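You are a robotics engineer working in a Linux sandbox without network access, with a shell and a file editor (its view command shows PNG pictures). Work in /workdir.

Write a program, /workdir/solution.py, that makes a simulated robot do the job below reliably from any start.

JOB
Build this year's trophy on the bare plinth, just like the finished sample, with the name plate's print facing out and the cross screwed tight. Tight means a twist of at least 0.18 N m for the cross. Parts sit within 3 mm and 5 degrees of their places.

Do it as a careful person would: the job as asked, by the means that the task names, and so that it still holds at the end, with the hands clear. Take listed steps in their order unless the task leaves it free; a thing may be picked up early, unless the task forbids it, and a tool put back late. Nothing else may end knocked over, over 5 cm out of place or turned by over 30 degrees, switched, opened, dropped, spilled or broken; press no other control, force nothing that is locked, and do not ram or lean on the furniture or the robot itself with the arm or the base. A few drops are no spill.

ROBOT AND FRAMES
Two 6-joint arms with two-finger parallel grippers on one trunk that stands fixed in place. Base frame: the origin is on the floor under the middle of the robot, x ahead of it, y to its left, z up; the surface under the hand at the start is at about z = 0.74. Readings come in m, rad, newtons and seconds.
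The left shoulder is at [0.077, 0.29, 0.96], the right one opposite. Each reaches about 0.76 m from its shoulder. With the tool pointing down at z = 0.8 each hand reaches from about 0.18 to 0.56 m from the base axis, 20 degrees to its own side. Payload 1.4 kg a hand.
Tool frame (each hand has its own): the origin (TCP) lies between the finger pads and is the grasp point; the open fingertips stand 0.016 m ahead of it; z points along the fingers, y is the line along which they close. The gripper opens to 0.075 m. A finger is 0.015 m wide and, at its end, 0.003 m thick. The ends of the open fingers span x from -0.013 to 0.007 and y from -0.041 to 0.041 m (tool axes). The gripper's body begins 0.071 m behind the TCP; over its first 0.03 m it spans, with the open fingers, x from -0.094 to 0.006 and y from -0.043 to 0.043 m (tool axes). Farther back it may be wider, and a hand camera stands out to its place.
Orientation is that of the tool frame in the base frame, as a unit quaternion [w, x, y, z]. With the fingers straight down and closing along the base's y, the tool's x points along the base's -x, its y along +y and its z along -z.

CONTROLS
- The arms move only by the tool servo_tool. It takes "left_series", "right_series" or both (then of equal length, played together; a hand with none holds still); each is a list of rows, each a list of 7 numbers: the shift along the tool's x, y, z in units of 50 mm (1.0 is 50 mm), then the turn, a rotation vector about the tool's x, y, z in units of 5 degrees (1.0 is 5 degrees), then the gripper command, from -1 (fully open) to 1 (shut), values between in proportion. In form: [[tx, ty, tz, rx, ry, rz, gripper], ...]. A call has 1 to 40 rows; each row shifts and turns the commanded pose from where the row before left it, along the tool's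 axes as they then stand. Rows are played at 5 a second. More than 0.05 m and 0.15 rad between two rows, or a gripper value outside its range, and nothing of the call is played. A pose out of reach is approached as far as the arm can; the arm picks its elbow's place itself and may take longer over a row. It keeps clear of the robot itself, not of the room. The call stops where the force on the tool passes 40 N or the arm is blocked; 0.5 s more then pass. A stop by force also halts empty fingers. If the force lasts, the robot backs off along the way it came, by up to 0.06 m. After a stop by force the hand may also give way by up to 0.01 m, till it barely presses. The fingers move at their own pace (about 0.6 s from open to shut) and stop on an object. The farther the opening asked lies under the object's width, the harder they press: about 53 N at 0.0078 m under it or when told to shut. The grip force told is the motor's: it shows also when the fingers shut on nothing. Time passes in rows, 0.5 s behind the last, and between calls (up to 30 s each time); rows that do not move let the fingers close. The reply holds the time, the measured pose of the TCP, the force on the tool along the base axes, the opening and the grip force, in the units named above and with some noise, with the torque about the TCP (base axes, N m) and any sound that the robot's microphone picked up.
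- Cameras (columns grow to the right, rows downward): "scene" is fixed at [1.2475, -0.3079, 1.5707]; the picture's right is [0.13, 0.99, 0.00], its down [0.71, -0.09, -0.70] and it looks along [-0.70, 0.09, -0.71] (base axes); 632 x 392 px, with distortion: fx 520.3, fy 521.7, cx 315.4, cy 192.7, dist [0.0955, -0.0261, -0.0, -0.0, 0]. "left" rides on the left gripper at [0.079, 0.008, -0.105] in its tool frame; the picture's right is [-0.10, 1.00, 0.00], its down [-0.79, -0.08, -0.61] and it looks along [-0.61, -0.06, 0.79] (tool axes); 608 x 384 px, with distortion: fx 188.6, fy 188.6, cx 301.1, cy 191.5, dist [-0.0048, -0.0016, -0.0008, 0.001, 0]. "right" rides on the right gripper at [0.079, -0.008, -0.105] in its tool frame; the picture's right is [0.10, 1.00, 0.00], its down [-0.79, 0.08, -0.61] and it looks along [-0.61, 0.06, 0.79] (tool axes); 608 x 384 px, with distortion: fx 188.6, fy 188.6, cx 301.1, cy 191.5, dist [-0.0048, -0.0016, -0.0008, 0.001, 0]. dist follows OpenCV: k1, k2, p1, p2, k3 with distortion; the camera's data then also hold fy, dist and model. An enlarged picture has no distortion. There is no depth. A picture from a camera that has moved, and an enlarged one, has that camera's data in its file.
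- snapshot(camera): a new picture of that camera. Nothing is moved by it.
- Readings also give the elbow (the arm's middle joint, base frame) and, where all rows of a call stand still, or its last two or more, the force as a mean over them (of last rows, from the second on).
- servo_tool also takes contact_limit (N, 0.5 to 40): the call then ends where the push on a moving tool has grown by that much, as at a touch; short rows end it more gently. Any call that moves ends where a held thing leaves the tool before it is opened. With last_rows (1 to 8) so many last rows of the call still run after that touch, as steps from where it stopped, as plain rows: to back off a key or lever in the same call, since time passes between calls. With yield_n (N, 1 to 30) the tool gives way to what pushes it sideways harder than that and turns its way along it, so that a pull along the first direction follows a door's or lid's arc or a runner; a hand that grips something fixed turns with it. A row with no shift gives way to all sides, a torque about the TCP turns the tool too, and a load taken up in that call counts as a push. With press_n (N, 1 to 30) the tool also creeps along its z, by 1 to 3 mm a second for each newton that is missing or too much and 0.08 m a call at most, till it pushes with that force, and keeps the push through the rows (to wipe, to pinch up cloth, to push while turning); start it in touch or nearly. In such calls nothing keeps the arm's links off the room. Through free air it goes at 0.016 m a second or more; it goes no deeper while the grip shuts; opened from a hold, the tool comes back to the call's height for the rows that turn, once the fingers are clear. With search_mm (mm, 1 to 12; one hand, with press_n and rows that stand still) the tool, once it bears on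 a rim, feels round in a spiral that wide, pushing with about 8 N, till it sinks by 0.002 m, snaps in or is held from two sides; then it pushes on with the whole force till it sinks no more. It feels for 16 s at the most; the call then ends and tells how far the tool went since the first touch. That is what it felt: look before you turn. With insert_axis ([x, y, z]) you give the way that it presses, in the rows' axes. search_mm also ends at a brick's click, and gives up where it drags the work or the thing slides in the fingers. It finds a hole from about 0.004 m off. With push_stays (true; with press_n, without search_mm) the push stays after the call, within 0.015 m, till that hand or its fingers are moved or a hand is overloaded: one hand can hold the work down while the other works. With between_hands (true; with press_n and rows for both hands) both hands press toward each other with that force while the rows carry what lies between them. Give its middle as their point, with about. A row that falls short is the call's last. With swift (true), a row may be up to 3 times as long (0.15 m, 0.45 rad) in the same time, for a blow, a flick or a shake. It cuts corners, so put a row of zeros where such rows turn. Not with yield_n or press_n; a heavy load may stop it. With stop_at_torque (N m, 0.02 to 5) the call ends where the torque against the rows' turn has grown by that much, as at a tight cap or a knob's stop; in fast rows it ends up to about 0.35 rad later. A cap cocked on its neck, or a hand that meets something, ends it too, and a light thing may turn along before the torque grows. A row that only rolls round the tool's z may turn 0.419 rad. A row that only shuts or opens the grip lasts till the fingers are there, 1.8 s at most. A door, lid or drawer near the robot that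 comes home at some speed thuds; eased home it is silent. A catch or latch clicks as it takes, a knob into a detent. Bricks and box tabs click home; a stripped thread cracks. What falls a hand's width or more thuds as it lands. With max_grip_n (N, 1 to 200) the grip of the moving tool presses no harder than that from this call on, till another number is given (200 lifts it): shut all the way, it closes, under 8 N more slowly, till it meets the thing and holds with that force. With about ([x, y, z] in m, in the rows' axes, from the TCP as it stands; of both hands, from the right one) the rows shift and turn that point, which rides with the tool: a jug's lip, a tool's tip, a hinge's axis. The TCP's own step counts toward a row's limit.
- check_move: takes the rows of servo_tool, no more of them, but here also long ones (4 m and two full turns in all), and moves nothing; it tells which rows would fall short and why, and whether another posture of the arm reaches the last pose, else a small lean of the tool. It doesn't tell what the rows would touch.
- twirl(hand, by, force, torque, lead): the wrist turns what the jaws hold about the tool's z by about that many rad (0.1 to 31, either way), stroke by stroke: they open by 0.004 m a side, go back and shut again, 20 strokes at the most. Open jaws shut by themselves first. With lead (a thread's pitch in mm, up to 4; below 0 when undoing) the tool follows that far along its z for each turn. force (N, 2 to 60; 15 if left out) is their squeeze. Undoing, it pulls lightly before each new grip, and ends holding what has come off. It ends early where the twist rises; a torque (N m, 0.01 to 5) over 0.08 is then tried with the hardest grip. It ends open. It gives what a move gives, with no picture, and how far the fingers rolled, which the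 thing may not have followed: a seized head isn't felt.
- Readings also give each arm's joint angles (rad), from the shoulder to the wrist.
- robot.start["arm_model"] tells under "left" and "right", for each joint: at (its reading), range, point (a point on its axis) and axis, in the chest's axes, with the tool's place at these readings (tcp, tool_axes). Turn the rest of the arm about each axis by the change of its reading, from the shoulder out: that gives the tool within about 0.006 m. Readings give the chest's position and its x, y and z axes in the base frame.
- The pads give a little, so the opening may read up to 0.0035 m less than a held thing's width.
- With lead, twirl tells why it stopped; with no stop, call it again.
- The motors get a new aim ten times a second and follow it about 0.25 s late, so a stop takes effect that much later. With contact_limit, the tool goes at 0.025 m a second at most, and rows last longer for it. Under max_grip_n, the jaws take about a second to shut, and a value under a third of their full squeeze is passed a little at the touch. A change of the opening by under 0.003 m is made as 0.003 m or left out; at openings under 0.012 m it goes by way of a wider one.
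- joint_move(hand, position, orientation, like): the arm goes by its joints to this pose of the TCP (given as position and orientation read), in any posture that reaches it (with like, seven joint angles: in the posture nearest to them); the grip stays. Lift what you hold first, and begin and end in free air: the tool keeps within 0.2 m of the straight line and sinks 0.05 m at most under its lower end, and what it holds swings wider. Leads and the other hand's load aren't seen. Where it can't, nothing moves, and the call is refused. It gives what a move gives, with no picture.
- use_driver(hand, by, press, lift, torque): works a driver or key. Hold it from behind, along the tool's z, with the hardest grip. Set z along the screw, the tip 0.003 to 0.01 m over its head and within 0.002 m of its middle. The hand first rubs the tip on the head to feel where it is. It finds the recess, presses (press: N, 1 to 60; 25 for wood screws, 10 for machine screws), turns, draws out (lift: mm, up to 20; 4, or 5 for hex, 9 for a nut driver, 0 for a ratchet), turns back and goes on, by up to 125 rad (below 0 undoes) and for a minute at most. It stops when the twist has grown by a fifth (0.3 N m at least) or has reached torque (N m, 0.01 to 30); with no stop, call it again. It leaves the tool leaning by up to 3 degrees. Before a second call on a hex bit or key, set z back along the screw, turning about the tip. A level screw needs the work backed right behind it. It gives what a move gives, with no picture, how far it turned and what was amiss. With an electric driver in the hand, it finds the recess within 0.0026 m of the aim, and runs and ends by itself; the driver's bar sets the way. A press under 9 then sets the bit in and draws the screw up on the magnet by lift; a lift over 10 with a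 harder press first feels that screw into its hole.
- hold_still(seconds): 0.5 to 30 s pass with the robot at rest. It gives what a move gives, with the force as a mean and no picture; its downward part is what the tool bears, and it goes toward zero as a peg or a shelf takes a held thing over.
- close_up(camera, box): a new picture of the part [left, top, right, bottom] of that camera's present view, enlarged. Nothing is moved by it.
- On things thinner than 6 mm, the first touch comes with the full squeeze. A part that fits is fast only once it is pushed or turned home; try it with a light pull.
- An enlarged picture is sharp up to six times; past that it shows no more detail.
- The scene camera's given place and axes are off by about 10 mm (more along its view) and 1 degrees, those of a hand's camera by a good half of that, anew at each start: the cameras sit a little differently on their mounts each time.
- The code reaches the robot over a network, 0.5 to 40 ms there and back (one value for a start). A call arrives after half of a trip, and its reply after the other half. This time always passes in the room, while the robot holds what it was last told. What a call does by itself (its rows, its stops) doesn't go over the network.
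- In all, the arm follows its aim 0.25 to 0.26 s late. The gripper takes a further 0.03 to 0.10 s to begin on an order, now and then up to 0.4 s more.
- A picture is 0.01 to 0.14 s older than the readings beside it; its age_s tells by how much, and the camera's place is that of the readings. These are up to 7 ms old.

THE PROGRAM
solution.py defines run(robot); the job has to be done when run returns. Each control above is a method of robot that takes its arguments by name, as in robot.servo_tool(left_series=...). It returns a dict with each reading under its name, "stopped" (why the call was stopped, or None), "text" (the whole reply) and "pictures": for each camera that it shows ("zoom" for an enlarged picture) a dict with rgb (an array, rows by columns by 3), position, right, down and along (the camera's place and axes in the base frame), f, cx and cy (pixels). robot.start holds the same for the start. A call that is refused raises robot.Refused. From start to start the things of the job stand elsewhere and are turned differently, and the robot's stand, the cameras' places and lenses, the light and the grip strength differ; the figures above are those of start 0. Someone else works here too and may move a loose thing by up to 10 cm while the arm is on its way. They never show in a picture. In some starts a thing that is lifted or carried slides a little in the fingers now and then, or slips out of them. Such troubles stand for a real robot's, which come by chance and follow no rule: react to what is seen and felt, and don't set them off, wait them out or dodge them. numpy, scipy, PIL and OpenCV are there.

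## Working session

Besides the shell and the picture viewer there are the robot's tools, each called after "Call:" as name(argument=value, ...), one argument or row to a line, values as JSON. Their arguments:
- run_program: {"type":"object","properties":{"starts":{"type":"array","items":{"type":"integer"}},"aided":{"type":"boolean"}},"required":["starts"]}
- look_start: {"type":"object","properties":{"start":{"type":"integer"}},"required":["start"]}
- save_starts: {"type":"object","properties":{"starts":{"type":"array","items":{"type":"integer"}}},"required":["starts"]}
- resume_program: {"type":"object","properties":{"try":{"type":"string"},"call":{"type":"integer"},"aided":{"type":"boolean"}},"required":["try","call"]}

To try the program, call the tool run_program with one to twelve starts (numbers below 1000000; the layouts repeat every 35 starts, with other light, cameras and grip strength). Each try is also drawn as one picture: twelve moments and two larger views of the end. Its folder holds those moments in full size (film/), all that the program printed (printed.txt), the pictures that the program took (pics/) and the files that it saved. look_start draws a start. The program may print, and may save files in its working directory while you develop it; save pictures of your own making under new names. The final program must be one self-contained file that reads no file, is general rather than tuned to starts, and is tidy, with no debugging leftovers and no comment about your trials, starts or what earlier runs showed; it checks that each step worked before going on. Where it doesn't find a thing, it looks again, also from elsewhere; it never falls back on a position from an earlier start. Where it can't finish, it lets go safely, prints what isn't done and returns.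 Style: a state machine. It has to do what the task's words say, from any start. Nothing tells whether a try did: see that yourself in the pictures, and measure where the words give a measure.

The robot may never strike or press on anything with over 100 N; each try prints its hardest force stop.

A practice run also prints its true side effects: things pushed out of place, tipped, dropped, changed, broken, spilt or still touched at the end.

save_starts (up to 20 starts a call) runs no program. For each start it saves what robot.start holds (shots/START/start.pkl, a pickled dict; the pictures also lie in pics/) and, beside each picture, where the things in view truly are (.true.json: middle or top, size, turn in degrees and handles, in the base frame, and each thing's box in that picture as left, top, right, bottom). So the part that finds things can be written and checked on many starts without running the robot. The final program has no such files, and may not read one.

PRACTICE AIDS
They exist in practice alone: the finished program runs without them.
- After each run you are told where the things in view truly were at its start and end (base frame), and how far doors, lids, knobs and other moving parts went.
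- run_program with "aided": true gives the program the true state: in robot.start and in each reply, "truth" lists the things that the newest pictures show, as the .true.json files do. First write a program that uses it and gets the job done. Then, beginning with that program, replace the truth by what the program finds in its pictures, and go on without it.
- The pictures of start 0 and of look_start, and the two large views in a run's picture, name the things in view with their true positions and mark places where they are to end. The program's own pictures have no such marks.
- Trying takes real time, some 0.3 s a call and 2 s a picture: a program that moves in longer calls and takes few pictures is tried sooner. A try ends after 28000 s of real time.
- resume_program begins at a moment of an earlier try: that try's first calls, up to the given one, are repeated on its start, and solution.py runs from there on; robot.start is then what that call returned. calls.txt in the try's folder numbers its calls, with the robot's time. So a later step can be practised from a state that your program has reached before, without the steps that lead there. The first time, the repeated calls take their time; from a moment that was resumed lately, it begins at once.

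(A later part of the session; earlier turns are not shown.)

```bash
cd /workdir && cat dev/d_body.py dev/e_arm.py
```

```text
# ---------------------------------------------------------------- the arms' geometry

MOVING = [0, 1, 3, 4, 5, 6]                    # the third of the seven listed joints is rigid
STRAIGHT = np.array([0, 0, np.pi / 2, 0, np.pi / 2, 0])      # upper arm upright, forearm and tool ahead
WIDEST = 75 * MM
PAD_POINT = np.array([3.5, 0, 12.5]) * MM      # where the pads meet a thing, in the tool's frame
FINGER_CORNERS = block((7, -5), (0,), (16,))   # the first is the lowest point of a finger that leans ahead


def spin(axis, angles):
    """Rotation matrices about one axis, for an array of angles."""
    skew = np.cross(np.eye(3), axis)
    return np.eye(3) + np.sin(angles)[..., None, None] * skew + (1 - np.cos(angles))[..., None, None] * (skew @ skew)


class Linkage:
    """Forward and inverse kinematics of one arm."""

    def __init__(self, model, chest):
        self.stand = np.eye(4)          # how the arm's mount lies off its place
        self.zero = np.array(model["at"])[MOVING]
        self.limits = np.array(model["range"])[MOVING]
        self.points = np.array(model["point"])[MOVING] + chest
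        self.axes = np.array([unit(axis) for axis in np.array(model["axis"])[MOVING]])
        self.tool = pose(Rotation.from_matrix(np.array(model["tool_axes"]).T).as_matrix(), model["tcp"] + chest)
        self.tool, self.points, self.axes = self.chain(STRAIGHT)
        self.zero = STRAIGHT
        self.base = self.points[0]
        self.wrist = np.array([self.points[4, 0], self.points[5, 1], self.points[5, 2]])
        self.wrist_in_tool = apply(inverse(self.tool), self.wrist)

    def chain(self, joints):
        """Tool pose, joint points and joint axes for one posture or an array of them."""
        joints = np.asarray(joints, float)
        rotation = np.broadcast_to(self.stand[:3, :3], joints.shape[:-1] + (3, 3))
        shift = np.broadcast_to(self.stand[:3, 3], joints.shape[:-1] + (3,))
        points, axes = [], []
        for index, (point, axis) in enumerate(zip(self.points, self.axes)):
            points.append(rotation @ point + shift)
            axes.append(rotation @ axis)
            rotation = rotation @ spin(axis, joints[..., index] - self.zero[index])
            shift = points[-1] - rotation @ point
        tool = np.zeros(joints.shape[:-1] + (4, 4))
        tool[..., :3, :] = rotation @ self.tool[:3]
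        tool[..., :3, 3] += shift
        tool[..., 3, 3] = 1
        return tool, np.stack(points, -2), np.stack(axes, -2)

    def forward(self, joints):
        return self.chain(joints)[0]

    def jacobian(self, joints, point=None):
        """Shift of a point of the hand (the TCP by default) and turn of the hand, per turn of each joint."""
        tool, points, axes = self.chain(joints)
        return np.vstack([np.cross(axes, (tool[:3, 3] if point is None else point) - points).T, axes.T])

    def backward(self, tools):
        """The elbow-up posture for one tool pose or an array of them; NaN where the arm is too short."""
        tools = inverse(self.stand) @ tools
        rotation = tools[..., :3, :3]
        wrist = rotation @ self.wrist_in_tool + tools[..., :3, 3] - self.base
        swing = np.arctan2(wrist[..., 1], wrist[..., 0])
        local = spin(UP, -swing) @ rotation
        yaw = np.arcsin(np.clip(local[..., 1, 2], -1, 1))
        pitch = np.arctan2(-local[..., 2, 2], local[..., 0, 2])
        roll = np.arctan2(-local[..., 1, 0], local[..., 1, 1])
        shoulder, upper, fore = (v[0] + 1j * v[2] for v in np.diff(self.points[:4], axis=0))
        target = (np.hypot(wrist[..., 0], wrist[..., 1]) + 1j * wrist[..., 2] - shoulder
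                  - (self.wrist[0] - self.points[3, 0]) * np.exp(-1j * pitch))
        cosine = (np.abs(target) ** 2 + abs(upper) ** 2 - abs(fore) ** 2) / (2 * np.abs(target) * abs(upper))
        rise = np.angle(target) + np.arccos(np.where(np.abs(cosine) < 0.995, cosine, np.nan))
        first = np.angle(upper) - rise
        second = np.angle(fore) - np.angle(target - abs(upper) * np.exp(1j * rise))
        turns = np.stack([swing, first, second - first, pitch - second, yaw, -roll], -1)
        return STRAIGHT + turns * np.sign(self.axes[np.arange(6), [2, 1, 1, 1, 2, 0]])

    def weight_torques(self, joints, load=None):
        """Roughly the torque about each joint of the arm's own weight, or else of a load between the pads."""
        tool, points, axes = self.chain(joints)
        lumps = ((10.3, points[..., 2, :], 2), (13.7, points[..., 3, :], 3), (5.4, tool[..., :3, 3], 4))
        if load is not None:
            lumps = ((load, tool[..., :3, :] @ np.r_[PAD_POINT, 1], 6),)
        return sum(np.sum(axes * np.cross(place[..., None, :] - points, -weight * UP), -1) * (np.arange(6) < borne_by)
                   for weight, place, borne_by in lumps)

    def slack(self, joints):
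        """How far a posture keeps from the joints' ends (rad) and from full stretch (dm); negative if out of reach."""
        margins = np.minimum(joints - self.limits[:, 0], self.limits[:, 1] - joints) - [0, 0, 0, 0, 0.3, 0]
        upper, fore = np.diff(self.points[1:4], axis=0)
        bend = angle_between(upper, fore) + joints[..., 2] - STRAIGHT[2]
        stretch = 10 * (np.linalg.norm(upper) + np.linalg.norm(fore)) * (0.995 - np.cos(bend / 2))
        return np.nan_to_num(np.minimum(margins.min(-1), stretch), nan=-1.0)


def hand_spheres(opening):
    """Spheres (tool x, y, z and radius) that fill the fingers, the gripper's body and its camera."""
    spheres = []
    for side in (-1, 1):
        for x, z in ((5, 14), (-4, 14), (4, 3), (-12, 3), (3, -12), (-22, -10), (0, -28), (-20, -28), (-36, -26),
                     (-3, -48), (-26, -48), (-52, -48), (-2, -64), (-30, -64), (-60, -64), (-86, -64)):
            radius = np.interp(z, (-64, 14), (11, 2))
            spheres.append((x, side * (opening / MM / 2 + np.interp(z, (-64, 14), (20, 2))), z, radius))
    spheres += [(x, y, -79, 16) for x in (-8, -32, -58, -82) for y in (-30, 0, 30)]
    spheres += [(-44, 0, z, 32) for z in (-115, -145, -175)] + [(-82, 0, -103, 16)]
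    spheres += [(x, 0, -124, 9) for x in (0, 15, 30, 45, 60)] + [(88, y, -124, 17) for y in (-7, 7)]
    return np.array(spheres) * MM


def arm_spheres(linkage, joints, opening, load=None):
    """Centres (one set for each posture) and radii of spheres that fill the hand, its load and the arm."""
    tool, points, axes = linkage.chain(np.atleast_2d(joints))
    local = hand_spheres(opening) if load is None else np.vstack([hand_spheres(opening), load])
    centres = [local[:, :3] @ tool[:, :3, :3].swapaxes(1, 2) + tool[:, None, :3, 3]]
    outward = axes[:, 4] * np.sign(linkage.axes[4, 2])
    centres.append(np.stack([points[:, 4] + 0.022 * outward, points[:, 3] + 0.02 * outward], 1))
    for start, end, shares in ((3, 2, (0.2, 0.4, 0.6, 0.8, 1.0)), (2, 1, (0.3, 0.55))):
        centres.append(np.stack([points[:, start] + s * (points[:, end] - points[:, start]) for s in shares], 1))
    return np.concatenate(centres, 1), np.r_[local[:, 3], 0.052, 0.056, np.full(7, 0.05)]


def prism(x, y, top, length=0.0, width=0.0, yaw=0.0, radius=0.0):
    """An upright obstacle: a box, a cylinder or a box with round corners."""
    return np.array([x, y, top, length / 2, width / 2, yaw, radius])


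def distances(prisms, centres):
    """Distance of each centre to the nearest prism."""
    x, y, top, half_length, half_width, yaw, radius = np.asarray(prisms).T
    dx, dy = centres[..., 0, None] - x, centres[..., 1, None] - y
    along = np.abs(dx * np.cos(yaw) + dy * np.sin(yaw)) - half_length
    across = np.abs(dy * np.cos(yaw) - dx * np.sin(yaw)) - half_width
    side = np.hypot(np.maximum(along, 0), np.maximum(across, 0)) + np.minimum(np.maximum(along, across), 0) - radius
    above = centres[..., 2, None] - top
    return (np.hypot(np.maximum(side, 0), np.maximum(above, 0)) + np.minimum(np.maximum(side, above), 0)).min(-1)


# ---------------------------------------------------------------- one arm

SHELF = prism(0.045, 0, 0.85, 0.255, 0.86)      # the robot's own, on which both arms stand
OWN_BODY = [SHELF, prism(-0.01, 0, 2.0, radius=0.04),
            prism(0.06, 0.3, 1.0, radius=0.05), prism(0.06, -0.3, 1.0, radius=0.05)]
ARMS_DISAGREE = 0.015       # how far the two arms' notions of one place may differ
DEAD_BAND = np.array([5, 5, 14, 15, 11, 11]) * 0.001        # how far each motor trails its aim, by friction
LOADED_BAND = np.array([0, 1.9, 0, 0, 0, 0]) * 0.001        # more of that for each N m on the shoulder
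SAG = np.array([0, 0, -6, 1, 0, 0]) * 0.001                 # how far the aim has to lead against gravity
PLAY = np.array([3.3, 1.5, 0.6, 0.4, 2.3, 1.2]) * 0.001     # how far each link trails its motor
STIFFNESS = np.array([80.0, 80, 80, 10, 10, 10])            # N m for each radian between aim and motor
SCATTER = np.array([1.5, 2.5, 2, 2, 1.2, 1.5]) * 0.001      # how unsure the size of a small step is
JOINT_SETS = np.arange(1, 64)[:, None] >> np.arange(6) & 1


class Trouble(Exception):
    """A step did not work; the state machine decides how to go on."""


def camera_pose(picture):
    axes = np.c_[picture["right"], picture["down"], picture["along"]]
    return pose(Rotation.from_matrix(axes).as_matrix(), picture["position"])


def gauge_of(tolerances, yaw=0.02, way=UP):
    """Turns a miss in place and turn into multiples of its tolerances; sideways misses count from a line that way."""
    gauge = np.eye(6)
    gauge[:2, 2] = -way[:2] / way[2]
    return gauge / np.r_[tolerances, 0.02, 0.02, yaw][:, None]


def unhidden(eyes, points, centres, radii):
    """For each eye and its point: does the sight line pass clear of the spheres?"""
    lines = points - eyes
    lengths = np.sum(lines ** 2, 1)[:, None]
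    along = lines @ centres.T - np.sum(lines * eyes, 1)[:, None]
    away = np.sum(centres ** 2, 1) - 2 * eyes @ centres.T + np.sum(eyes ** 2, 1)[:, None]
    shares = np.clip(along / lengths, 0, 1)
    return np.all(away - 2 * shares * along + shares ** 2 * lengths > (radii + 0.004) ** 2, axis=1)


def unblocked(eyes, points, obstacles, margin=0.0):
    """For each eye and its point: does the sight line pass clear of the obstacles?"""
    shares = np.linspace(0.03, 0.9, 30)[:, None, None] ** 1.5
    return distances(obstacles, points + shares * (eyes - points)).min(0) > margin


class Arm:
    """Moves one arm through postures and takes pictures with its camera.

    Postures are true joint angles; motors and aim are angles as the robot reads and commands them.
    """

    def __init__(self, robot, side):
        start = robot.start
        self.robot, self.side = robot, side
        self.linkage, self.as_read = (Linkage(start["arm_model"][side], np.array(start["chest position"])) for _ in range(2))
        self.offsets = np.zeros(6)      # true angles less read angles, without load
        self.flex = np.zeros(6)         # more of that for each N m on a joint
        self.links = np.array(start[side + "_joint angles"])[MOVING]
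        self.read(start)
        self.aim = self.motors.copy()
        self.grip = -1.0
        self.weight = 0.0               # of what it holds
        self.load = self.other = None
        picture = start["pictures"][side]
        self.lens = picture["f"], np.array([picture["cx"], picture["cy"]]), np.array(picture["rgb"].shape[1::-1])
        self.mount = inverse(self.as_read.forward(self.motors)) @ camera_pose(picture)
        self.table_colour = None

    def read(self, reply):
        """Takes in a reply. The finely read TCP sharpens the coarsely read joint angles."""
        motors = np.array(reply[self.side + "_joint angles"])[MOVING]
        slopes = self.as_read.jacobian(motors)[:3]
        miss = reply[self.side + "_position"] - self.as_read.forward(motors)[:3, 3]
        self.motors = motors + slopes.T @ np.linalg.solve(slopes @ slopes.T + 0.01 * np.eye(3), miss)
        self.links = np.clip(self.links, self.motors - PLAY, self.motors + PLAY)
        self.opening = reply[self.side + "_gripper_width"]
        self.force = np.array(reply[self.side + "_contact_force"])
        self.twist = reply[self.side + "_ft_torque"][2]
        self.reply = reply

    def bent(self, links):
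        """The true posture for the links' read angles."""
        return links + self.offsets + self.flex * self.linkage.weight_torques(links + self.offsets)

    @property
    def joints(self):
        return self.bent(self.links)

    @property
    def tool(self):
        return self.linkage.forward(self.joints)

    @property
    def camera(self):
        return self.tool @ self.mount

    def sag(self, postures):
        """How far the aim has to lead against gravity."""
        return SAG - self.linkage.weight_torques(postures, self.weight) / STIFFNESS

    def band(self, postures):
        """How far the aim has to lead against friction and play."""
        return DEAD_BAND + PLAY + LOADED_BAND * np.abs(self.linkage.weight_torques(postures))

    @property
    def easy_aim(self):
        """The aim under which no joint creeps on."""
        return self.links + self.sag(self.joints)

    def posture(self, tools):
        return self.linkage.backward(tools)

    def play(self, aims, **options):
        """Plays one row for each aim, more for a long step. Returns why the robot stopped short, or None."""
        chain = [self.aim]
        for aim in aims:
            step = inverse(self.as_read.forward(chain[-1])) @ self.as_read.forward(aim)
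            count = 1 + int(max(np.linalg.norm(step[:3, 3]) / 0.047, np.linalg.norm(turn_vector(step[:3, :3])) / 0.143))
            chain += list(np.linspace(chain[-1], aim, count + 1)[1:])
        for first in range(0, len(chain) - 1, 40):
            tools = self.as_read.forward(chain[first:first + 41])
            steps = [inverse(a) @ b for a, b in zip(tools, tools[1:])]
            rows = [[*(step[:3, 3] / 0.05), *(turn_vector(step[:3, :3]) / (5 * DEG)), self.grip] for step in steps]
            reply = self.robot.servo_tool(**{self.side + "_series": np.array(rows).tolist()}, **options)
            self.read(reply)
            self.aim = chain[first + len(rows)]
            if reply["stopped"] or "commanded pose is now" in reply["text"]:
                self.aim = self.motors.copy()
                return reply["stopped"] or "short"
        return None

    def ease(self):
        """Sets the aim outright to where the arm is, which rows alone cannot do. For free air only."""
        aim = self.easy_aim
        tool = self.as_read.forward(aim)
        try:
            self.read(self.robot.joint_move(
                hand=self.side, position=tool[:3, 3].tolist(), like=self.reply[self.side + "_joint angles"],
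                orientation=np.roll(Rotation.from_matrix(tool[:3, :3]).as_quat(), 1).tolist()))
            self.aim = aim
        except self.robot.Refused:
            self.play([aim])

    def paced(self, corners, stride):
        """Postures along a chain of postures, at most a stride apart, starting and ending gently."""
        fine = np.vstack([np.linspace(a, b, 12, endpoint=False) for a, b in zip(corners, corners[1:])] + [corners[-1]])
        tools = self.linkage.forward(fine)
        shifts = np.linalg.norm(np.diff(tools[:, :3, 3], axis=0), axis=1)
        turns = np.linalg.norm(np.diff(tools[:, :3, :3], axis=0), axis=(1, 2)) / np.sqrt(2)
        cost = np.r_[0, np.cumsum(np.max([shifts / stride, turns / min(0.12, 5 * stride),
                                          np.abs(np.diff(fine, axis=0)).max(1) / 0.16], 0) + 1e-9)]
        count = int(np.ceil(cost[-1]))
        weights = np.ones(count) if count < 4 else np.r_[0.3, 0.7, np.ones(count - 1), 0.6, 0.3, 0.1]
        marks = np.cumsum(weights) / weights.sum() * cost[-1]
        return np.stack([np.interp(marks, cost, fine[:, k]) for k in range(6)], 1)

    def follow(self, postures, stride):
        """Goes through the postures, each motor's aim leading by its friction."""
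        if np.any(self.linkage.slack(np.array(postures)) < -0.02):
            raise Trouble("the %s arm cannot reach that far" % self.side)
        start = self.joints
        path = self.paced(np.vstack([start, postures]), stride)
        bending = self.flex * (self.linkage.weight_torques(path) - self.linkage.weight_torques(start))
        reached, ways, aims = self.links, np.zeros(6), []
        for links, band, sag in zip(self.links + path - start - bending, self.band(path), self.sag(path)):
            moves = np.abs(links - reached) > 0.001
            ways = np.where(moves, np.sign(links - reached), ways)
            reached = np.where(moves, links, reached)
            aims.append(reached + ways * band + sag)
        self.links = np.where(ways, reached - ways, self.links)
        stopped = self.play(aims)
        if stopped:
            raise Trouble("the %s arm was stopped (%s)" % (self.side, stopped))

    def move(self, postures, stride=0.028, free=False):
        """Follows the postures and ends with the aims at ease, so that no joint creeps on."""
        self.follow(postures, stride)
        if free:
            self.ease()
        else:
            self.play([self.easy_aim])

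    def press(self, point, force):
        """Pushes with a point of the hand by aiming beyond it, as far as the joints give under that force."""
        give = self.linkage.jacobian(self.joints, apply(self.tool, point))[:3].T @ force / STIFFNESS
        aim = self.easy_aim + give
        self.play([*np.linspace(self.aim, aim, 8)[1:], aim, aim])

    def glide(self, tools, stride=0.012, free=False):
        """Goes straight from each tool pose to the next."""
        postures = []
        for start, end in zip([self.tool] + tools, tools):
            swing = turn_vector(start[:3, :3].T @ end[:3, :3])
            postures += [self.posture(pose(start[:3, :3] @ turn(share * swing), start[:3, 3] + share * (end - start)[:3, 3]))
                         for share in np.linspace(0.2, 1, 5)]
        self.move(postures, stride, free=free)

    def settle(self, goal, gauge, point):
        """Nudges single joints until a point of the hand and the hand's turn are within tolerance of the goal.

        The gauge turns a miss into multiples of its tolerance. The aim of a joint that sticks leads more each time.
        """
        ways, leads = np.zeros(6), np.zeros(6)
        for count in range(25):
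            tool, joints = self.tool, self.joints
            miss = gauge @ np.r_[apply(goal, point) - apply(tool, point), turn_vector(goal[:3, :3] @ tool[:3, :3].T)]
            if np.linalg.norm(miss[:3]) < 1 and np.linalg.norm(miss[3:]) < 1.5:
                return count
            slopes = gauge @ self.linkage.jacobian(joints, apply(tool, point))
            steps = np.array([np.linalg.lstsq(slopes * used, miss, rcond=None)[0] * used for used in JOINT_SETS])
            step = steps[np.argmin(np.sum((miss - steps @ slopes.T) ** 2, 1) + JOINT_SETS @ np.sum((slopes * SCATTER) ** 2, 0))]
            leads = np.where(np.sign(step) * ways > 0, leads + 0.0025, 0.0)
            ways, target = np.sign(step), self.easy_aim + step
            if leads.max() > 0.025 or self.linkage.slack(joints + step) < -0.02:
                raise Trouble("the %s hand is held back by something" % self.side)
            aim = target + ways * (self.band(joints) + leads)
            before=self.motors,self.links
            self.play([*np.linspace(self.aim, aim, 2 + int(np.abs(step).max() / 0.012))[1:], aim, target])
            DEV.setdefault('nudges',[]).append((self.side,count,miss,step,leads,aim,*before,self.motors,self.links,self.band(joints),self.sag(joints),joints,self.weight))
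        return -1

    def set_opening(self, opening, **options):
        self.grip = float(np.clip(1 - 2 * opening / WIDEST, -1, 1))
        self.play([self.aim] * 3, **options)

    def spheres(self, postures, opening=None):
        """The spheres that fill the arm as it is, or with an empty hand of the given opening."""
        return arm_spheres(self.linkage, postures, *((self.opening, self.load) if opening is None else (opening,)))

    def clearance(self, postures, obstacles, opening=None, alone=False):
        """Least distance of arm, hand and load to the obstacles and (unless alone) the other arm, for each posture."""
        centres, radii = self.spheres(postures, opening)
        others = OWN_BODY[:2] + [min(OWN_BODY[2:], key=lambda body: body[1] * self.linkage.base[1])]
        gaps = distances(list(obstacles) + others, centres) - radii
        gaps[:, :-7] = np.minimum(gaps[:, :-7], distances(OWN_BODY[2:], centres[:, :-7]) - radii[:-7])
        if alone:
            return gaps.min(1)
        return np.minimum(gaps.min(1), self.apart(postures, self.other, [self.other.joints], opening))

    def apart(self, postures, other, other_postures, opening=None):
        """For each posture: the least distance to the other arm in any of its postures."""
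        centres, radii = self.spheres(postures, opening)
        theirs, their_radii = other.spheres(other_postures)
        gaps = np.full(centres.shape[:2], np.inf)
        for radius in np.unique(their_radii):
            balls = theirs[:, their_radii == radius].reshape(-1, 3)
            gaps = np.minimum(gaps, cdist(centres.reshape(-1, 3), balls).min(1).reshape(gaps.shape) - radius)
        return (gaps - radii).min(1) - ARMS_DISAGREE

    def finger_covers(self):
        """The fingers in their own camera's frame."""
        return [apply(inverse(self.mount), piece) for piece in fingers(self.opening)]

    def sees(self, postures, points, obstacles=(), opening=None, alone=False):
        """For each posture and point: is the point in the picture, hidden by no part of the robot and no obstacle?"""
        cameras = self.linkage.forward(np.atleast_2d(postures)) @ self.mount
        eyes, points = np.broadcast_arrays(cameras[:, None, :3, 3], points)
        local = (points - eyes) @ cameras[:, :3, :3]
        focal, centre, size = self.lens
        pixels = local[..., :2] / np.maximum(local[..., 2:], 0.01) * focal + centre
        seen = np.all((pixels > 10) & (pixels < size - 10), axis=2)
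        shares = (SHELF[2] - points[..., 2:]) / np.maximum(eyes[..., 2:] - points[..., 2:], 1e-6)
        seen &= (shares[..., 0] < 0) | (shares[..., 0] > 1) | (distances([SHELF], points + shares * (eyes - points)) > 0.004)
        spheres = hand_spheres(self.opening if opening is None else opening)[:-7]
        seen[seen] = unhidden(0 * local[seen], local[seen], apply(inverse(self.mount), spheres[:, :3]), spheres[:, 3])
        if not alone:
            centres, radii = self.other.spheres(self.other.joints, self.other.opening)
            seen[seen] = unhidden(eyes[seen], points[seen], centres[0], radii)
        if len(obstacles):
            seen[seen] = unblocked(eyes[seen], points[seen], obstacles)
        return seen

    def route(self, goal, obstacles, margin=0.03):
        """Postures that lead to the goal well clear of the obstacles; the margin is less only near both ends."""
        start = self.joints
        ends = self.linkage.forward(np.array([start, goal]))[:, :3, 3]
        at_ends = self.clearance([start, goal], obstacles)
        if not at_ends[1] > 0:
            raise Trouble("the %s arm has no room where it is to go" % self.side)

        def passable(a, b):
            line = np.linspace(a, b, 3 + int(np.abs(a - b).max() / 0.04))
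            away = np.linalg.norm(self.linkage.forward(line)[:, None, :3, 3] - ends, axis=2)
            needed = np.minimum(margin, (at_ends - 0.003 + 0.15 * away).min(1))
            return np.all(self.clearance(line, obstacles) > needed)

        def raised(joints, by):
            return np.maximum(joints - [0, by, 0, 0, 0, 0], self.linkage.limits[:, 0] + 0.05)

        def lifted(joints, by):
            above = self.linkage.backward(shifted(self.linkage.forward(joints), by * UP))
            return above if self.linkage.slack(above) > 0.03 else raised(joints, 2 * by)

        if passable(start, goal):
            return [goal]
        exits, entries = ([end] + [lifted(end, by) for by in (0.06, 0.13, 0.22)] + [raised(end, by) for by in (0.5, 0.8)]
                          for end in (start, goal))
        random = np.random.default_rng(0)
        for attempt in range(12):
            exits = [q for q in exits if self.linkage.slack(q) > 0.02 and passable(start, q)] + [start]
            entries = [q for q in entries if self.linkage.slack(q) > 0.02 and passable(q, goal)] + [goal]
            pairs = sorted(((a, b) for a in exits for b in entries),
                           key=lambda pair: np.linalg.norm(np.diff([start, *pair, goal], axis=0), axis=1).sum())
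            for a, b in pairs[:60]:
                if passable(a, b):
                    return [a, b, goal]
            exits, entries = ([raised(end, 0.4) + random.normal(0, 0.3, 6) for _ in range(10)] for end in (start, goal))
        raise Trouble("no clear way for the %s arm" % self.side)

    def go(self, goal, obstacles):
        self.move(self.route(goal, obstacles), free=True)

    def look(self, points=None, border=1.25):
        """An enlarged view that takes in the given points; without points, the widest view."""
        local = block((-900, 900), (-900, 900), (100,)) if points is None else apply(inverse(self.camera), points)
        box = zoom_box(self.lens, local, border)
        picture = self.robot.close_up(camera=self.side, box=box)["pictures"]["zoom"]
        view = View(picture, self.camera, self.table_colour)
        self.table_colour = view.table_colour
        note(shot=(self,picture))
        return view


def zoom_box(lens, points, border):
    focal, centre, size = lens
    pixels = np.atleast_2d(points)[:, :2] / np.maximum(np.atleast_2d(points)[:, 2:], 0.01) * focal + centre
    low, high = np.clip(pixels.min(0), 0, size), np.clip(pixels.max(0), 0, size)
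    half = size / 2 * np.clip(border * np.max((high - low) / size), 1 / 6, 0.98)
    middle = np.clip((low + high) / 2, half, size - half)
    return np.r_[middle - half, middle + half].tolist()
```

```bash
cd /workdir && cat dev/f_find.py dev/x_truth.py dev/x_dev.py dev/e20.py
```

```text
# ---------------------------------------------------------------- finding things in pictures

def twist(frame):
    return np.concatenate([frame[..., :3, 3], turn_vector(frame[..., :3, :3])], -1)


def nudged(frame, change):
    return frame @ pose(turn(change[3:]), change[:3])


def fit_fingers(view, opening, mount):
    """The tool's pose in its camera's frame."""
    pieces = fingers(opening)
    roots = [apply(inverse(mount), block((-90, 15), (-80, 80), (-22, -60)))]
    _, frame = sighted(view, [(pieces[:6], "dark")], inverse(mount), 0.15)
    swing = frame @ mount
    guess = pose(inverse(mount)[:3, :3], frame[:3, 3])
    return Fit([(view, pieces[:6], "dark", [apply(swing, root) for root in roots])], guess, [0.01] * 6)


def front_of_plinth(built):
    """The brass at the plinth's front: the slot's rim, and the plate once it stands in it."""
    return SLOT_RIM + ([apply(goal_on_plinth("name plate"), PLATE_TOP)] if "name plate" in built else [])


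def fit_plinth(view, guess, shift, tilt, covers=(), built=()):
    """The plinth's pose in the camera's frame, from a guess that may be off by a shift and a tilt."""
    spread, swing = [shift] * 3 + [tilt] * 3, 2 * (shift / np.linalg.norm(guess[:3, 3]) + tilt)
    front, fits = front_of_plinth(built), []
    stack = [np.vstack(placed(name)) for name in built if name != "name plate"]

    def hidden(frame, pieces):
        return list(covers) + [apply(frame, piece) for piece in stack + pieces]

    for body, reaches in (([(PLINTH_BLOCK, "dark")], (10, 5, -3)), ([], (-20, -14, -8, -5)), ([(PLINTH_FACE, "grey")], (4, -4))):
        _, frame = sighted(view, body + [(front, "brass")], guess, swing)
        if shift > 0.004:
            frame = Fit([(view, *mark, hidden(frame, front[1:])) for mark in body] + [(view, front, "brass", hidden(frame, []))],
                        frame, spread, (30, 15, 8)).frame
        marks = [(view, pieces, material, hidden(frame, front[1:] + ROD))
                 for pieces, material in ((PLINTH_FACE, None), (SLOT_RIM, "brass"), (SLOT, None))]
        frame = Fit(marks[:2], frame, spread, reaches).frame
        fits.append(Fit(marks + [(view, ROD + ROD_TIP, None, hidden(frame, front[1:]))], frame, spread, (-4, -3, -2)))
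        if fits[-1].support > 0.93:
            break
    return max(fits, key=lambda fit: fit.support)


def share(view, material, pieces, frame):
    """How much of a shape's silhouette shows a material."""
    mask = silhouette(view, pieces, frame)
    return float(view.maps[material][mask].mean()) if mask.any() else 0.0


def dark_blocks(view, table):
    """Places of the dark patches on the table that are about as large as a plinth, nearest first."""
    places = []
    for blob in blobs(grown(grown(view.maps["dark"] > 0.5, -1), 1), 150):
        place = view.on_plane(centroid(blob), table + 0.02)
        size = silhouette(view, PLINTH_BLOCK, inverse(view.camera) @ pose(None, place + 0.01 * UP)).sum()
        if 0.3 * size < blob.sum() < 2.8 * size and view.maps["table"][grown(blob, 4) & ~grown(blob, 2)].mean() > 0.5:
            places.append(place)
    return sorted(places, key=np.linalg.norm)


def first_plinth_fit(view, place, built=()):
    """Fits a plinth that is turned any way; None unless it fits well and its rod is as bare or as full as told."""
    guesses = [inverse(view.camera) @ pose(turn([0, 0, yaw]), place + 0.01 * UP) @ pose(None, (0.008, 0, 0))
               for yaw in np.arange(0, 360, 15) * DEG]
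    marks = [(PLINTH_BLOCK, "dark"), (front_of_plinth(built), "brass")]
    ranked = sorted((sighted(view, marks, guess, 0.1) for guess in guesses), key=lambda found: -found[0])
    fit = max((fit_plinth(view, frame, 0.015, 0.04, (), built) for _, frame in ranked[:3]), key=lambda fit: fit.support)
    shown = [share(view, STACK[name].material, placed(name), fit.frame) > 0.4 for name in ("round foot", "cone", "crown")]
    note('first',place,fit.support,shown,fit=(PLINTH_BLOCK,fit.frame))
    return fit if fit.support > (0.65 if built else 0.85) and shown[1] == ("cone" in built) and shown[2] >= ("crown" in built) else None


class Calibration:
    """Fits the arms' errors and the plinth's pose to sightings of the plinth.

    The values: for each arm six joint offsets, the flex of three joints and six for its camera's mount;
    then two for the tilt of the robot's stand and four for the plinth.
    """

    USUAL = np.r_[np.zeros(6), 0.001, 0.003, 0.005]
    SPREAD = np.array([0.02, 0.02, 0.02, 0.05, 0.04, 0.04, 0.001, 0.004, 0.008])

    def __init__(self, arms, table):
        self.arms, self.table = arms, table
        self.hands, self.sightings = {}, {arm: [] for arm in arms}
        self.values = np.r_[np.tile(np.r_[self.USUAL, np.zeros(6)], 2), np.zeros(6)]
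        self.plinth = None

    @staticmethod
    def whitener(fit, shift, tilt):
        return np.linalg.inv(np.linalg.cholesky(fit.covariance + np.diag([shift ** 2] * 3 + [tilt ** 2] * 3)))

    def add_fingers(self, arm, fit):
        self.hands[arm] = fit.frame, self.whitener(fit, 0.0001, 0.002)
        arm.mount = inverse(fit.frame)

    def add_plinth(self, arm, fit):
        if self.plinth is None:
            seen = arm.camera @ fit.frame
            self.values[32:] = *seen[:2, 3], self.table + PLINTH_HEIGHT, bearing(seen[:3, 0])
        self.sightings[arm].append((arm.links.copy(), inverse(fit.frame), self.whitener(fit, 0.0006, 0.003)))
        self.values = least_squares(self.misses, self.values, loss="soft_l1", f_scale=2, x_scale=0.01, max_nfev=25).x
        self.adopt(self.values)

    def adopt(self, values):
        middle = np.mean([arm.linkage.base for arm in self.arms], 0)
        for arm, own in zip(self.arms, values[:30].reshape(2, 15)):
            arm.offsets, arm.flex = own[:6], np.r_[0, own[6:9], 0, 0]
            arm.mount = inverse(nudged(self.hands[arm][0], own[9:]))
            arm.linkage.stand = pose(turn([*values[30:32], 0]), middle) @ pose(None, -middle)
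        self.plinth = standing(*values[32:])

    def sighting_misses(self, arm):
        if not self.sightings[arm]:
            return np.zeros((0, 6))
        links, unseen, whiteners = map(np.array, zip(*self.sightings[arm]))
        errors = unseen @ np.linalg.inv(arm.linkage.forward(arm.bent(links)) @ arm.mount) @ self.plinth
        return (whiteners @ twist(errors)[..., None])[..., 0]

    def misses(self, values):
        self.adopt(values)
        rows = [values[30:32] / 0.03, [(values[34] - self.table - PLINTH_HEIGHT) / 0.005]]
        for arm, own in zip(self.arms, values[:30].reshape(2, 15)):
            rows += [(own[:9] - self.USUAL) / self.SPREAD, self.hands[arm][1] @ own[9:], self.sighting_misses(arm).ravel()]
        return np.concatenate(rows)

    def agreeing(self, arm):
        """How many of an arm's sightings the fitted model explains."""
        return int(np.sum(np.linalg.norm(self.sighting_misses(arm), axis=1) < 8))


def fit_thing(view, shape, guess, shift, tilt, covers=()):
    """A thing's pose in the camera's frame, from a guess that may be off by a shift and a tilt."""
    spread = [shift] * 3 + [*np.broadcast_to(tilt, 3)]
    middle = apply(guess, shape.middle)
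    _, swung = sighted(view, [(shape.pieces, shape.material)], guess, 1.5 * shift / np.linalg.norm(middle))
    found = shifted(guess, apply(swung, shape.middle) - middle)
    outer = [(view, shape.pieces, shape.material, covers)]
    features = outer + [(view, [detail], None, covers) for detail in shape.details
                        if -unit(middle) @ guess[:3, 2] > 0.15]
    starts = [guess, found, Fit(outer, found, spread, (16, 8)).frame]
    return max((Fit(features, start, spread, (-7, -5, -3, -2)) for start in starts), key=lambda fit: fit.support)


def patches(view, least):
    """The patches of yellow and white on the table, with their holes filled."""
    mask = np.uint8(grown(grown(view.maps["yellow"] + view.maps["white"] > 0.5, 1), -1) & view.over_table)
    cv2.drawContours(mask, cv2.findContours(mask, cv2.RETR_EXTERNAL, cv2.CHAIN_APPROX_SIMPLE)[0], -1, 1, cv2.FILLED)
    return blobs(mask, least)


def identify(view, patch, table, names, covers):
    """Which of the named things lies on the table where a patch is, and its pose; None unless one clearly fits best."""
    into, middle, ranked = inverse(view.camera), centroid(patch), []
    white, occupied = view.maps["yellow"][patch].mean() < 0.3, patch | (view.maps["table"] < 0.5)
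    for name, rest in ((name, rest) for name in names if (AT_REST[name].material == "white") == white for rest in rests(name)):
        shape = AT_REST[name]
        height = table + apply(rest, shape.middle)[2]
        place = view.on_plane(middle, height)
        frame = shifted(rest, (*place[:2], table))
        mask = silhouette(view, shape.pieces, into @ frame)
        if 0.4 * patch.sum() < mask.sum() < 2.5 * patch.sum():
            for _ in range(1 if view.over_table[mask].all() else 4):
                frame = shifted(frame, place - view.on_plane(centroid(mask & view.over_table), height))
                mask = silhouette(view, shape.pieces, into @ frame)
            ranked.append((np.sum(mask & occupied) / np.sum(mask | patch), name, frame))
    found, tried = {}, Counter()
    for _, name, frame in sorted(ranked, key=lambda guess: -guess[0]):
        if tried[name] < 3 and tried.total() < 6:
            tried[name] += 1
            fit = fit_thing(view, AT_REST[name], into @ frame, 0.004, looseness(name, frame, 0.1), covers)
            mask = silhouette(view, AT_REST[name].pieces, fit.frame)
            score = min(np.sum(mask & occupied) / np.sum(mask | patch), fit.support)
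            if name not in found or score > found[name][0]:
                found[name] = score, name, frame, view.camera @ fit.frame
    best = sorted(found.values(), key=lambda guess: -guess[0])
    if best: note('identify',[(f[1],round(float(f[0]),2)) for f in best[:2]],fit=(AT_REST[best[0][1]].pieces,into@best[0][3]))
    if not best or best[0][0] < max([0.75] + [guess[0] + 0.1 for guess in best[1:]]):
        return None
    _, name, frame, seen = best[0]
    height, middle = apply(frame, AT_REST[name].middle)[2], apply(seen, AT_REST[name].middle)
    frame = followed(frame, seen, AT_REST[name].middle)
    if name == "name plate" and print_reversed(view, into @ seen):
        frame = frame @ pose(turn(np.pi * UP))
    return name, shifted(frame, view.on_plane(view.project(apply(into, middle)), height) - middle)


def print_reversed(view, frame):
    """Does the name plate clearly bear its print on the face that should be blank, as far as this view tells?"""
    facing = unit(apply(inverse(frame), (0, 0, 0)))[0]
    along, up = np.meshgrid(np.linspace(-31, 31, 186), np.linspace(11, 32, 63))
    pixels = view.project(apply(frame, np.stack([np.full(up.shape, 1.5 * np.sign(facing)), along, up], -1) * MM))
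    face = np.log(cv2.remap(view.rgb[..., 0], *np.float32(pixels).transpose(2, 0, 1), cv2.INTER_LINEAR) + 6)
    ink = np.mean(cv2.morphologyEx(face, cv2.MORPH_BLACKHAT, np.ones((11, 11))) > 0.2)
    legible = abs(facing) * view.focal / np.linalg.norm(frame[:3, 3]) > 1200 and view.contains(pixels).all()
    note('print',facing,abs(facing) * view.focal / np.linalg.norm(frame[:3, 3]),legible,ink)
    return legible and (ink < 0.01 if facing < 0 else ink > 0.1)


def looseness(name, frame, yaw):
    """How far a resting thing may be turned from a guess, about each of its own axes."""
    return 0.01 + yaw * np.abs(frame[2, :3]) * (name not in STACK or abs(frame[2, 2]) < 0.95)


def followed(frame, seen, middle):
    """A resting pose, moved and turned about the upright to where its thing was seen."""
    turned = pose(turn(turn_vector(seen[:3, :3] @ frame[:3, :3].T) * UP) @ frame[:3, :3])
    return shifted(turned, apply(seen, middle) - apply(turned, middle))


def fit_rod(view, frame, lowest, reach, covers=()):
    """Moves a guess of the plinth's pose sideways until the bare part of its rod meets two straight edges."""
    step, axis, tip = 0.1 * MM, frame[:3, 2], apply(frame, ROD_LENGTH * UP)
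    side = unit(np.cross(axis, tip))
    depths = np.arange(3 * MM, ROD_LENGTH - lowest, 0.25 * MM)
    middles = view.project(tip - depths[:, None] * axis)
    visible = view.contains(middles, 3)
    for cover in covers:
        visible &= ~within(hull_of(view, cover), middles)
    depths = depths[visible]
    if len(depths) < 8:
        raise Trouble("the rod is hidden")
    width, count = round(2 * ROD_RADIUS / step), int((reach + ROD_RADIUS) / step) + 8
    best = (-1.0, None)
    for slant in np.arange(-0.03, 0.0301, max(0.002, 0.2 * MM / np.ptp(depths))):
        offsets = np.arange(-count, count + 1) * step + slant * (depths[:, None] - depths.mean())
        at = view.project(tip - depths[:, None, None] * axis + offsets[..., None] * side).astype(np.float32)
        strip = cv2.blur(cv2.remap(view.rgb, at[..., 0], at[..., 1], cv2.INTER_LINEAR, None, cv2.BORDER_REPLICATE), (1, 21))
        steep = np.linalg.norm(strip[:, 2:] - strip[:, :-2], axis=2)
        edges = cv2.dilate(ramp(steep - cv2.blur(steep, (15, 1)), 0.5, 5), np.ones((1, 3)))
        scores = np.sqrt(edges[:, width:] * edges[:, :-width]).mean(0)
        if scores.max() > best[0]:
            best = scores.max(), slant, (np.argmax(scores) + 1 + width / 2 - count) * step
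    score, slant, offset = best
    pivot, lean = tip - depths.mean() * axis, turn(slant * np.cross(side, axis))
    guess = pose(lean, pivot - lean @ pivot + offset * side) @ frame
    bare = np.vstack([circle(ROD_RADIUS, ROD_LENGTH - depth) for depth in depths[[0, -1]]])
    fit = Fit([(view, [bare], None, covers)], guess, [0.003] * 3 + [0.01] * 3, (-3, -2))
    fit.score = score
    return fit


def fit_tip(view, frame, reach, covers=()):
    """Moves a guess of the plinth's pose until the top of its full stack, and then the rod's tip, meet their edges."""
    neck, crown = placed("neck"), placed("crown")
    middle, starts = apply(frame, crown[0].mean(0)), [frame]
    for marks in ([(crown, "white"), (neck, "brass")], [(neck, "brass")]):
        _, swung = sighted(view, marks, frame, 1.5 * reach / np.linalg.norm(middle))
        starts += [shifted(frame, apply(swung, crown[0].mean(0)) - middle + lift * frame[:3, 2]) for lift in (0, -0.003, 0.003)]
    fits = [Fit([(view, neck + crown, None, covers)], start, [0.003] * 3 + [0.004] * 3, (-12, -9, -7, -5, -4)) for start in starts]
    stack = max(fits, key=lambda fit: fit.support)
    covers = list(covers) + [apply(stack.frame, piece * [0.85, 0.85, 1] - 0.0015 * UP) for piece in crown[-2:]]
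    tip = Fit([(view, ROD_TIP, None, covers)], stack.frame, [0.0008] * 3 + [0.0005] * 3, (-5, -4, -3, -2))
    note(fit=(neck+crown,stack.frame))
    return tip if tip.support > 0.6 else stack

def true_frame(n,t,table=.74):
    x,y,z=t['centre'];yaw=t['yaw']*DEG
    if n=='cross': return standing(x,y,z+table-.74,yaw)@pose(turn([t['tilt']*DEG,0,0]))@pose(None,(0,0,-.02))
    if n in('name plate','holder'): return standing(x,y,table+.003,yaw+np.pi/2)
    if n in('bare plinth','finished trophy'): return standing(x,y,table+.03,yaw+np.pi/2)@pose(None,(.008,0,0))
    return standing(x,y,table)
def fill(B,T,plinth=False):
    P=true_frame('bare plinth',T['bare plinth'])
    if plinth: B.plinth=P
    d=B.plinth[:3,3]-P[:3,3]
    for n,t in T.items():
        if n in SHAPES and n not in B.built: B.loose[n]=shifted(true_frame(n,t),d)
    B.sample=true_frame('finished trophy',T['finished trophy']) if 'finished trophy' in T else shifted(P,(.4,.08,0))
    B.bare=(GRID[:,1]>P[1,3]-.6)&(GRID[:,1]<P[1,3]+.6)&(GRID[:,0]>P[0,3]-.22)
    B.clutter=[prism(P[0,3]+.225,P[1,3]+.29,.785,.04,.08),prism(P[0,3]+.37,P[1,3]-.49,.93,radius=.06)]
def compare(B,T):
    for n in ['bare plinth','finished trophy',*SHAPES]:
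        f={'bare plinth':B.plinth,'finished trophy':B.sample}.get(n,B.loose.get(n))
        if n not in T or f is None: print('   cmp',n,'found' if f is not None else 'MISSING','' if n in T else 'no truth');continue
        t=true_frame(n,T[n]);print('   cmp',n,((f-t)[:3,3]/MM).round(0),'%.0f'%(turn_vector(f[:3,:3]@t[:3,:3].T)[2]/DEG),end=';')
    print('\n   clutter',np.array(B.clutter))

import pickle,os,time,traceback
np.set_printoptions(precision=2,suppress=True,linewidth=200)
DEV=dict(calls=0,shots=[],t0=time.time())
def LOG(*a):
    if 'solution' in globals().get('__file__','solution'): print(*a,file=open('log.txt','a'))
    else: print(*a)
class Counted:
    def __init__(s,r): s.r=r;s.start=r.start;s.Refused=r.Refused
    def __getattr__(s,n):
        def f(**k):
            DEV['calls']+=1;x=getattr(s.r,n)(**k)
            if x.get('stopped') or 'sound' in x['text'].lower(): print('   !',DEV['calls'],x.get('stopped'),[l for l in x['text'].split('\n') if 'sound' in l.lower()])
            for t in x.get('truth',()): DEV.setdefault('T',{})[t['name']]=t
            return x
        return f
    def __reduce__(s): return (int,())
def note(*a,shot=None,**k):
    if shot:
        A,p=shot;DEV['shots'].append(dict(pic={k:v for k,v in p.items() if k!='rgb'},jpg=cv2.imencode('.png',p['rgb'])[1],side=A.side,links=A.links,camera=A.camera,mount=A.mount,w=A.opening,call=DEV['calls'],colour=A.table_colour,fits=[],notes=[]));return
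    text=' '.join('%.2f'%x if isinstance(x,float) else str(x) for x in a)
    if k and DEV['shots']: DEV['shots'][-1]['fits']+=list(k.values());DEV['shots'][-1]['notes'].append(text)
    if a: LOG('%d[%d]'%(DEV['calls'],len(DEV['shots'])-1),text)
def checkpoint(J,label):
    for A in J.arms: A.reply={k:v for k,v in A.reply.items() if k!='pictures'}
    pickle.dump((J.__dict__ and flat(J),DEV['calls'],DEV.get('T')),open('ck_%04d_%s.pkl'%(DEV['calls'],label.replace(' ','_')),'wb'))
class Pk(pickle.Pickler):
    def persistent_id(s,o): return o.__name__ if isinstance(o,type) and globals().get(o.__name__) is o and o.__module__==__name__ else None
class Up(pickle.Unpickler):
    def persistent_load(s,n): return globals()[n]
def flat(J):
    import io;b=io.BytesIO();Pk(b).dump(J);return b.getvalue()
def restore(path,robot):
    if '*' in path:
        import glob
        return restore(min(glob.glob(path),key=lambda p:sum(np.abs(np.array(A.reply[A.side+'_joint angles'])-robot.start[A.side+'_joint angles']).sum() for A in restore(p,None).arms)),robot)
    import io;b,DEV['calls'],DEV['T']=pickle.load(open(path,'rb'));J=Up(io.BytesIO(b)).load()
    for A in J.arms: A.robot=robot;A.__dict__.setdefault("weight",0.)
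    return J
def run(robot):
    robot=Counted(robot);DEV['T']={t['name']:t for t in robot.start.get('truth',())}
    try: main(robot)
    except Exception: traceback.print_exc()
    pickle.dump(DEV['shots'],open('shots.pkl','wb'));pickle.dump(DEV.get('nudges'),open('nudges.pkl','wb'));print('real time %.0f'%(time.time()-DEV['t0']))
def weigh(A,name):
    if not WEIGH: return
    A.ease();q=A.joints;r=[]
    for s in (1,-1,1,-1,1,-1):
        A.follow([q+s*np.array([0,0,.012,.02,0,0])],.01);A.play([A.aim]*2);r.append(A.aim-A.motors-SAG)
    A.move([q]);g=-A.linkage.weight_torques(q,1.)/STIFFNESS
    print('   weigh',name,'model %.2f'%A.weight,'J3,J4:',(np.mean(r,0)/g)[2:4])
WEIGH=False
STOP_AFTER=5
def peek(J,n):
    if not DEV.get('T'): return
    T={t['name']:t for t in J.robot.snapshot(camera='scene').get('truth',())}
    LOG('      truth',[(t['centre'],t['yaw'],t['tilt']) for t in (T.get(n),T.get('bare plinth')) if t])
def main(robot):
    if RESUME: J=restore(RESUME,robot);J.robot=robot
    else: J=Job(robot)
    J.run()
```

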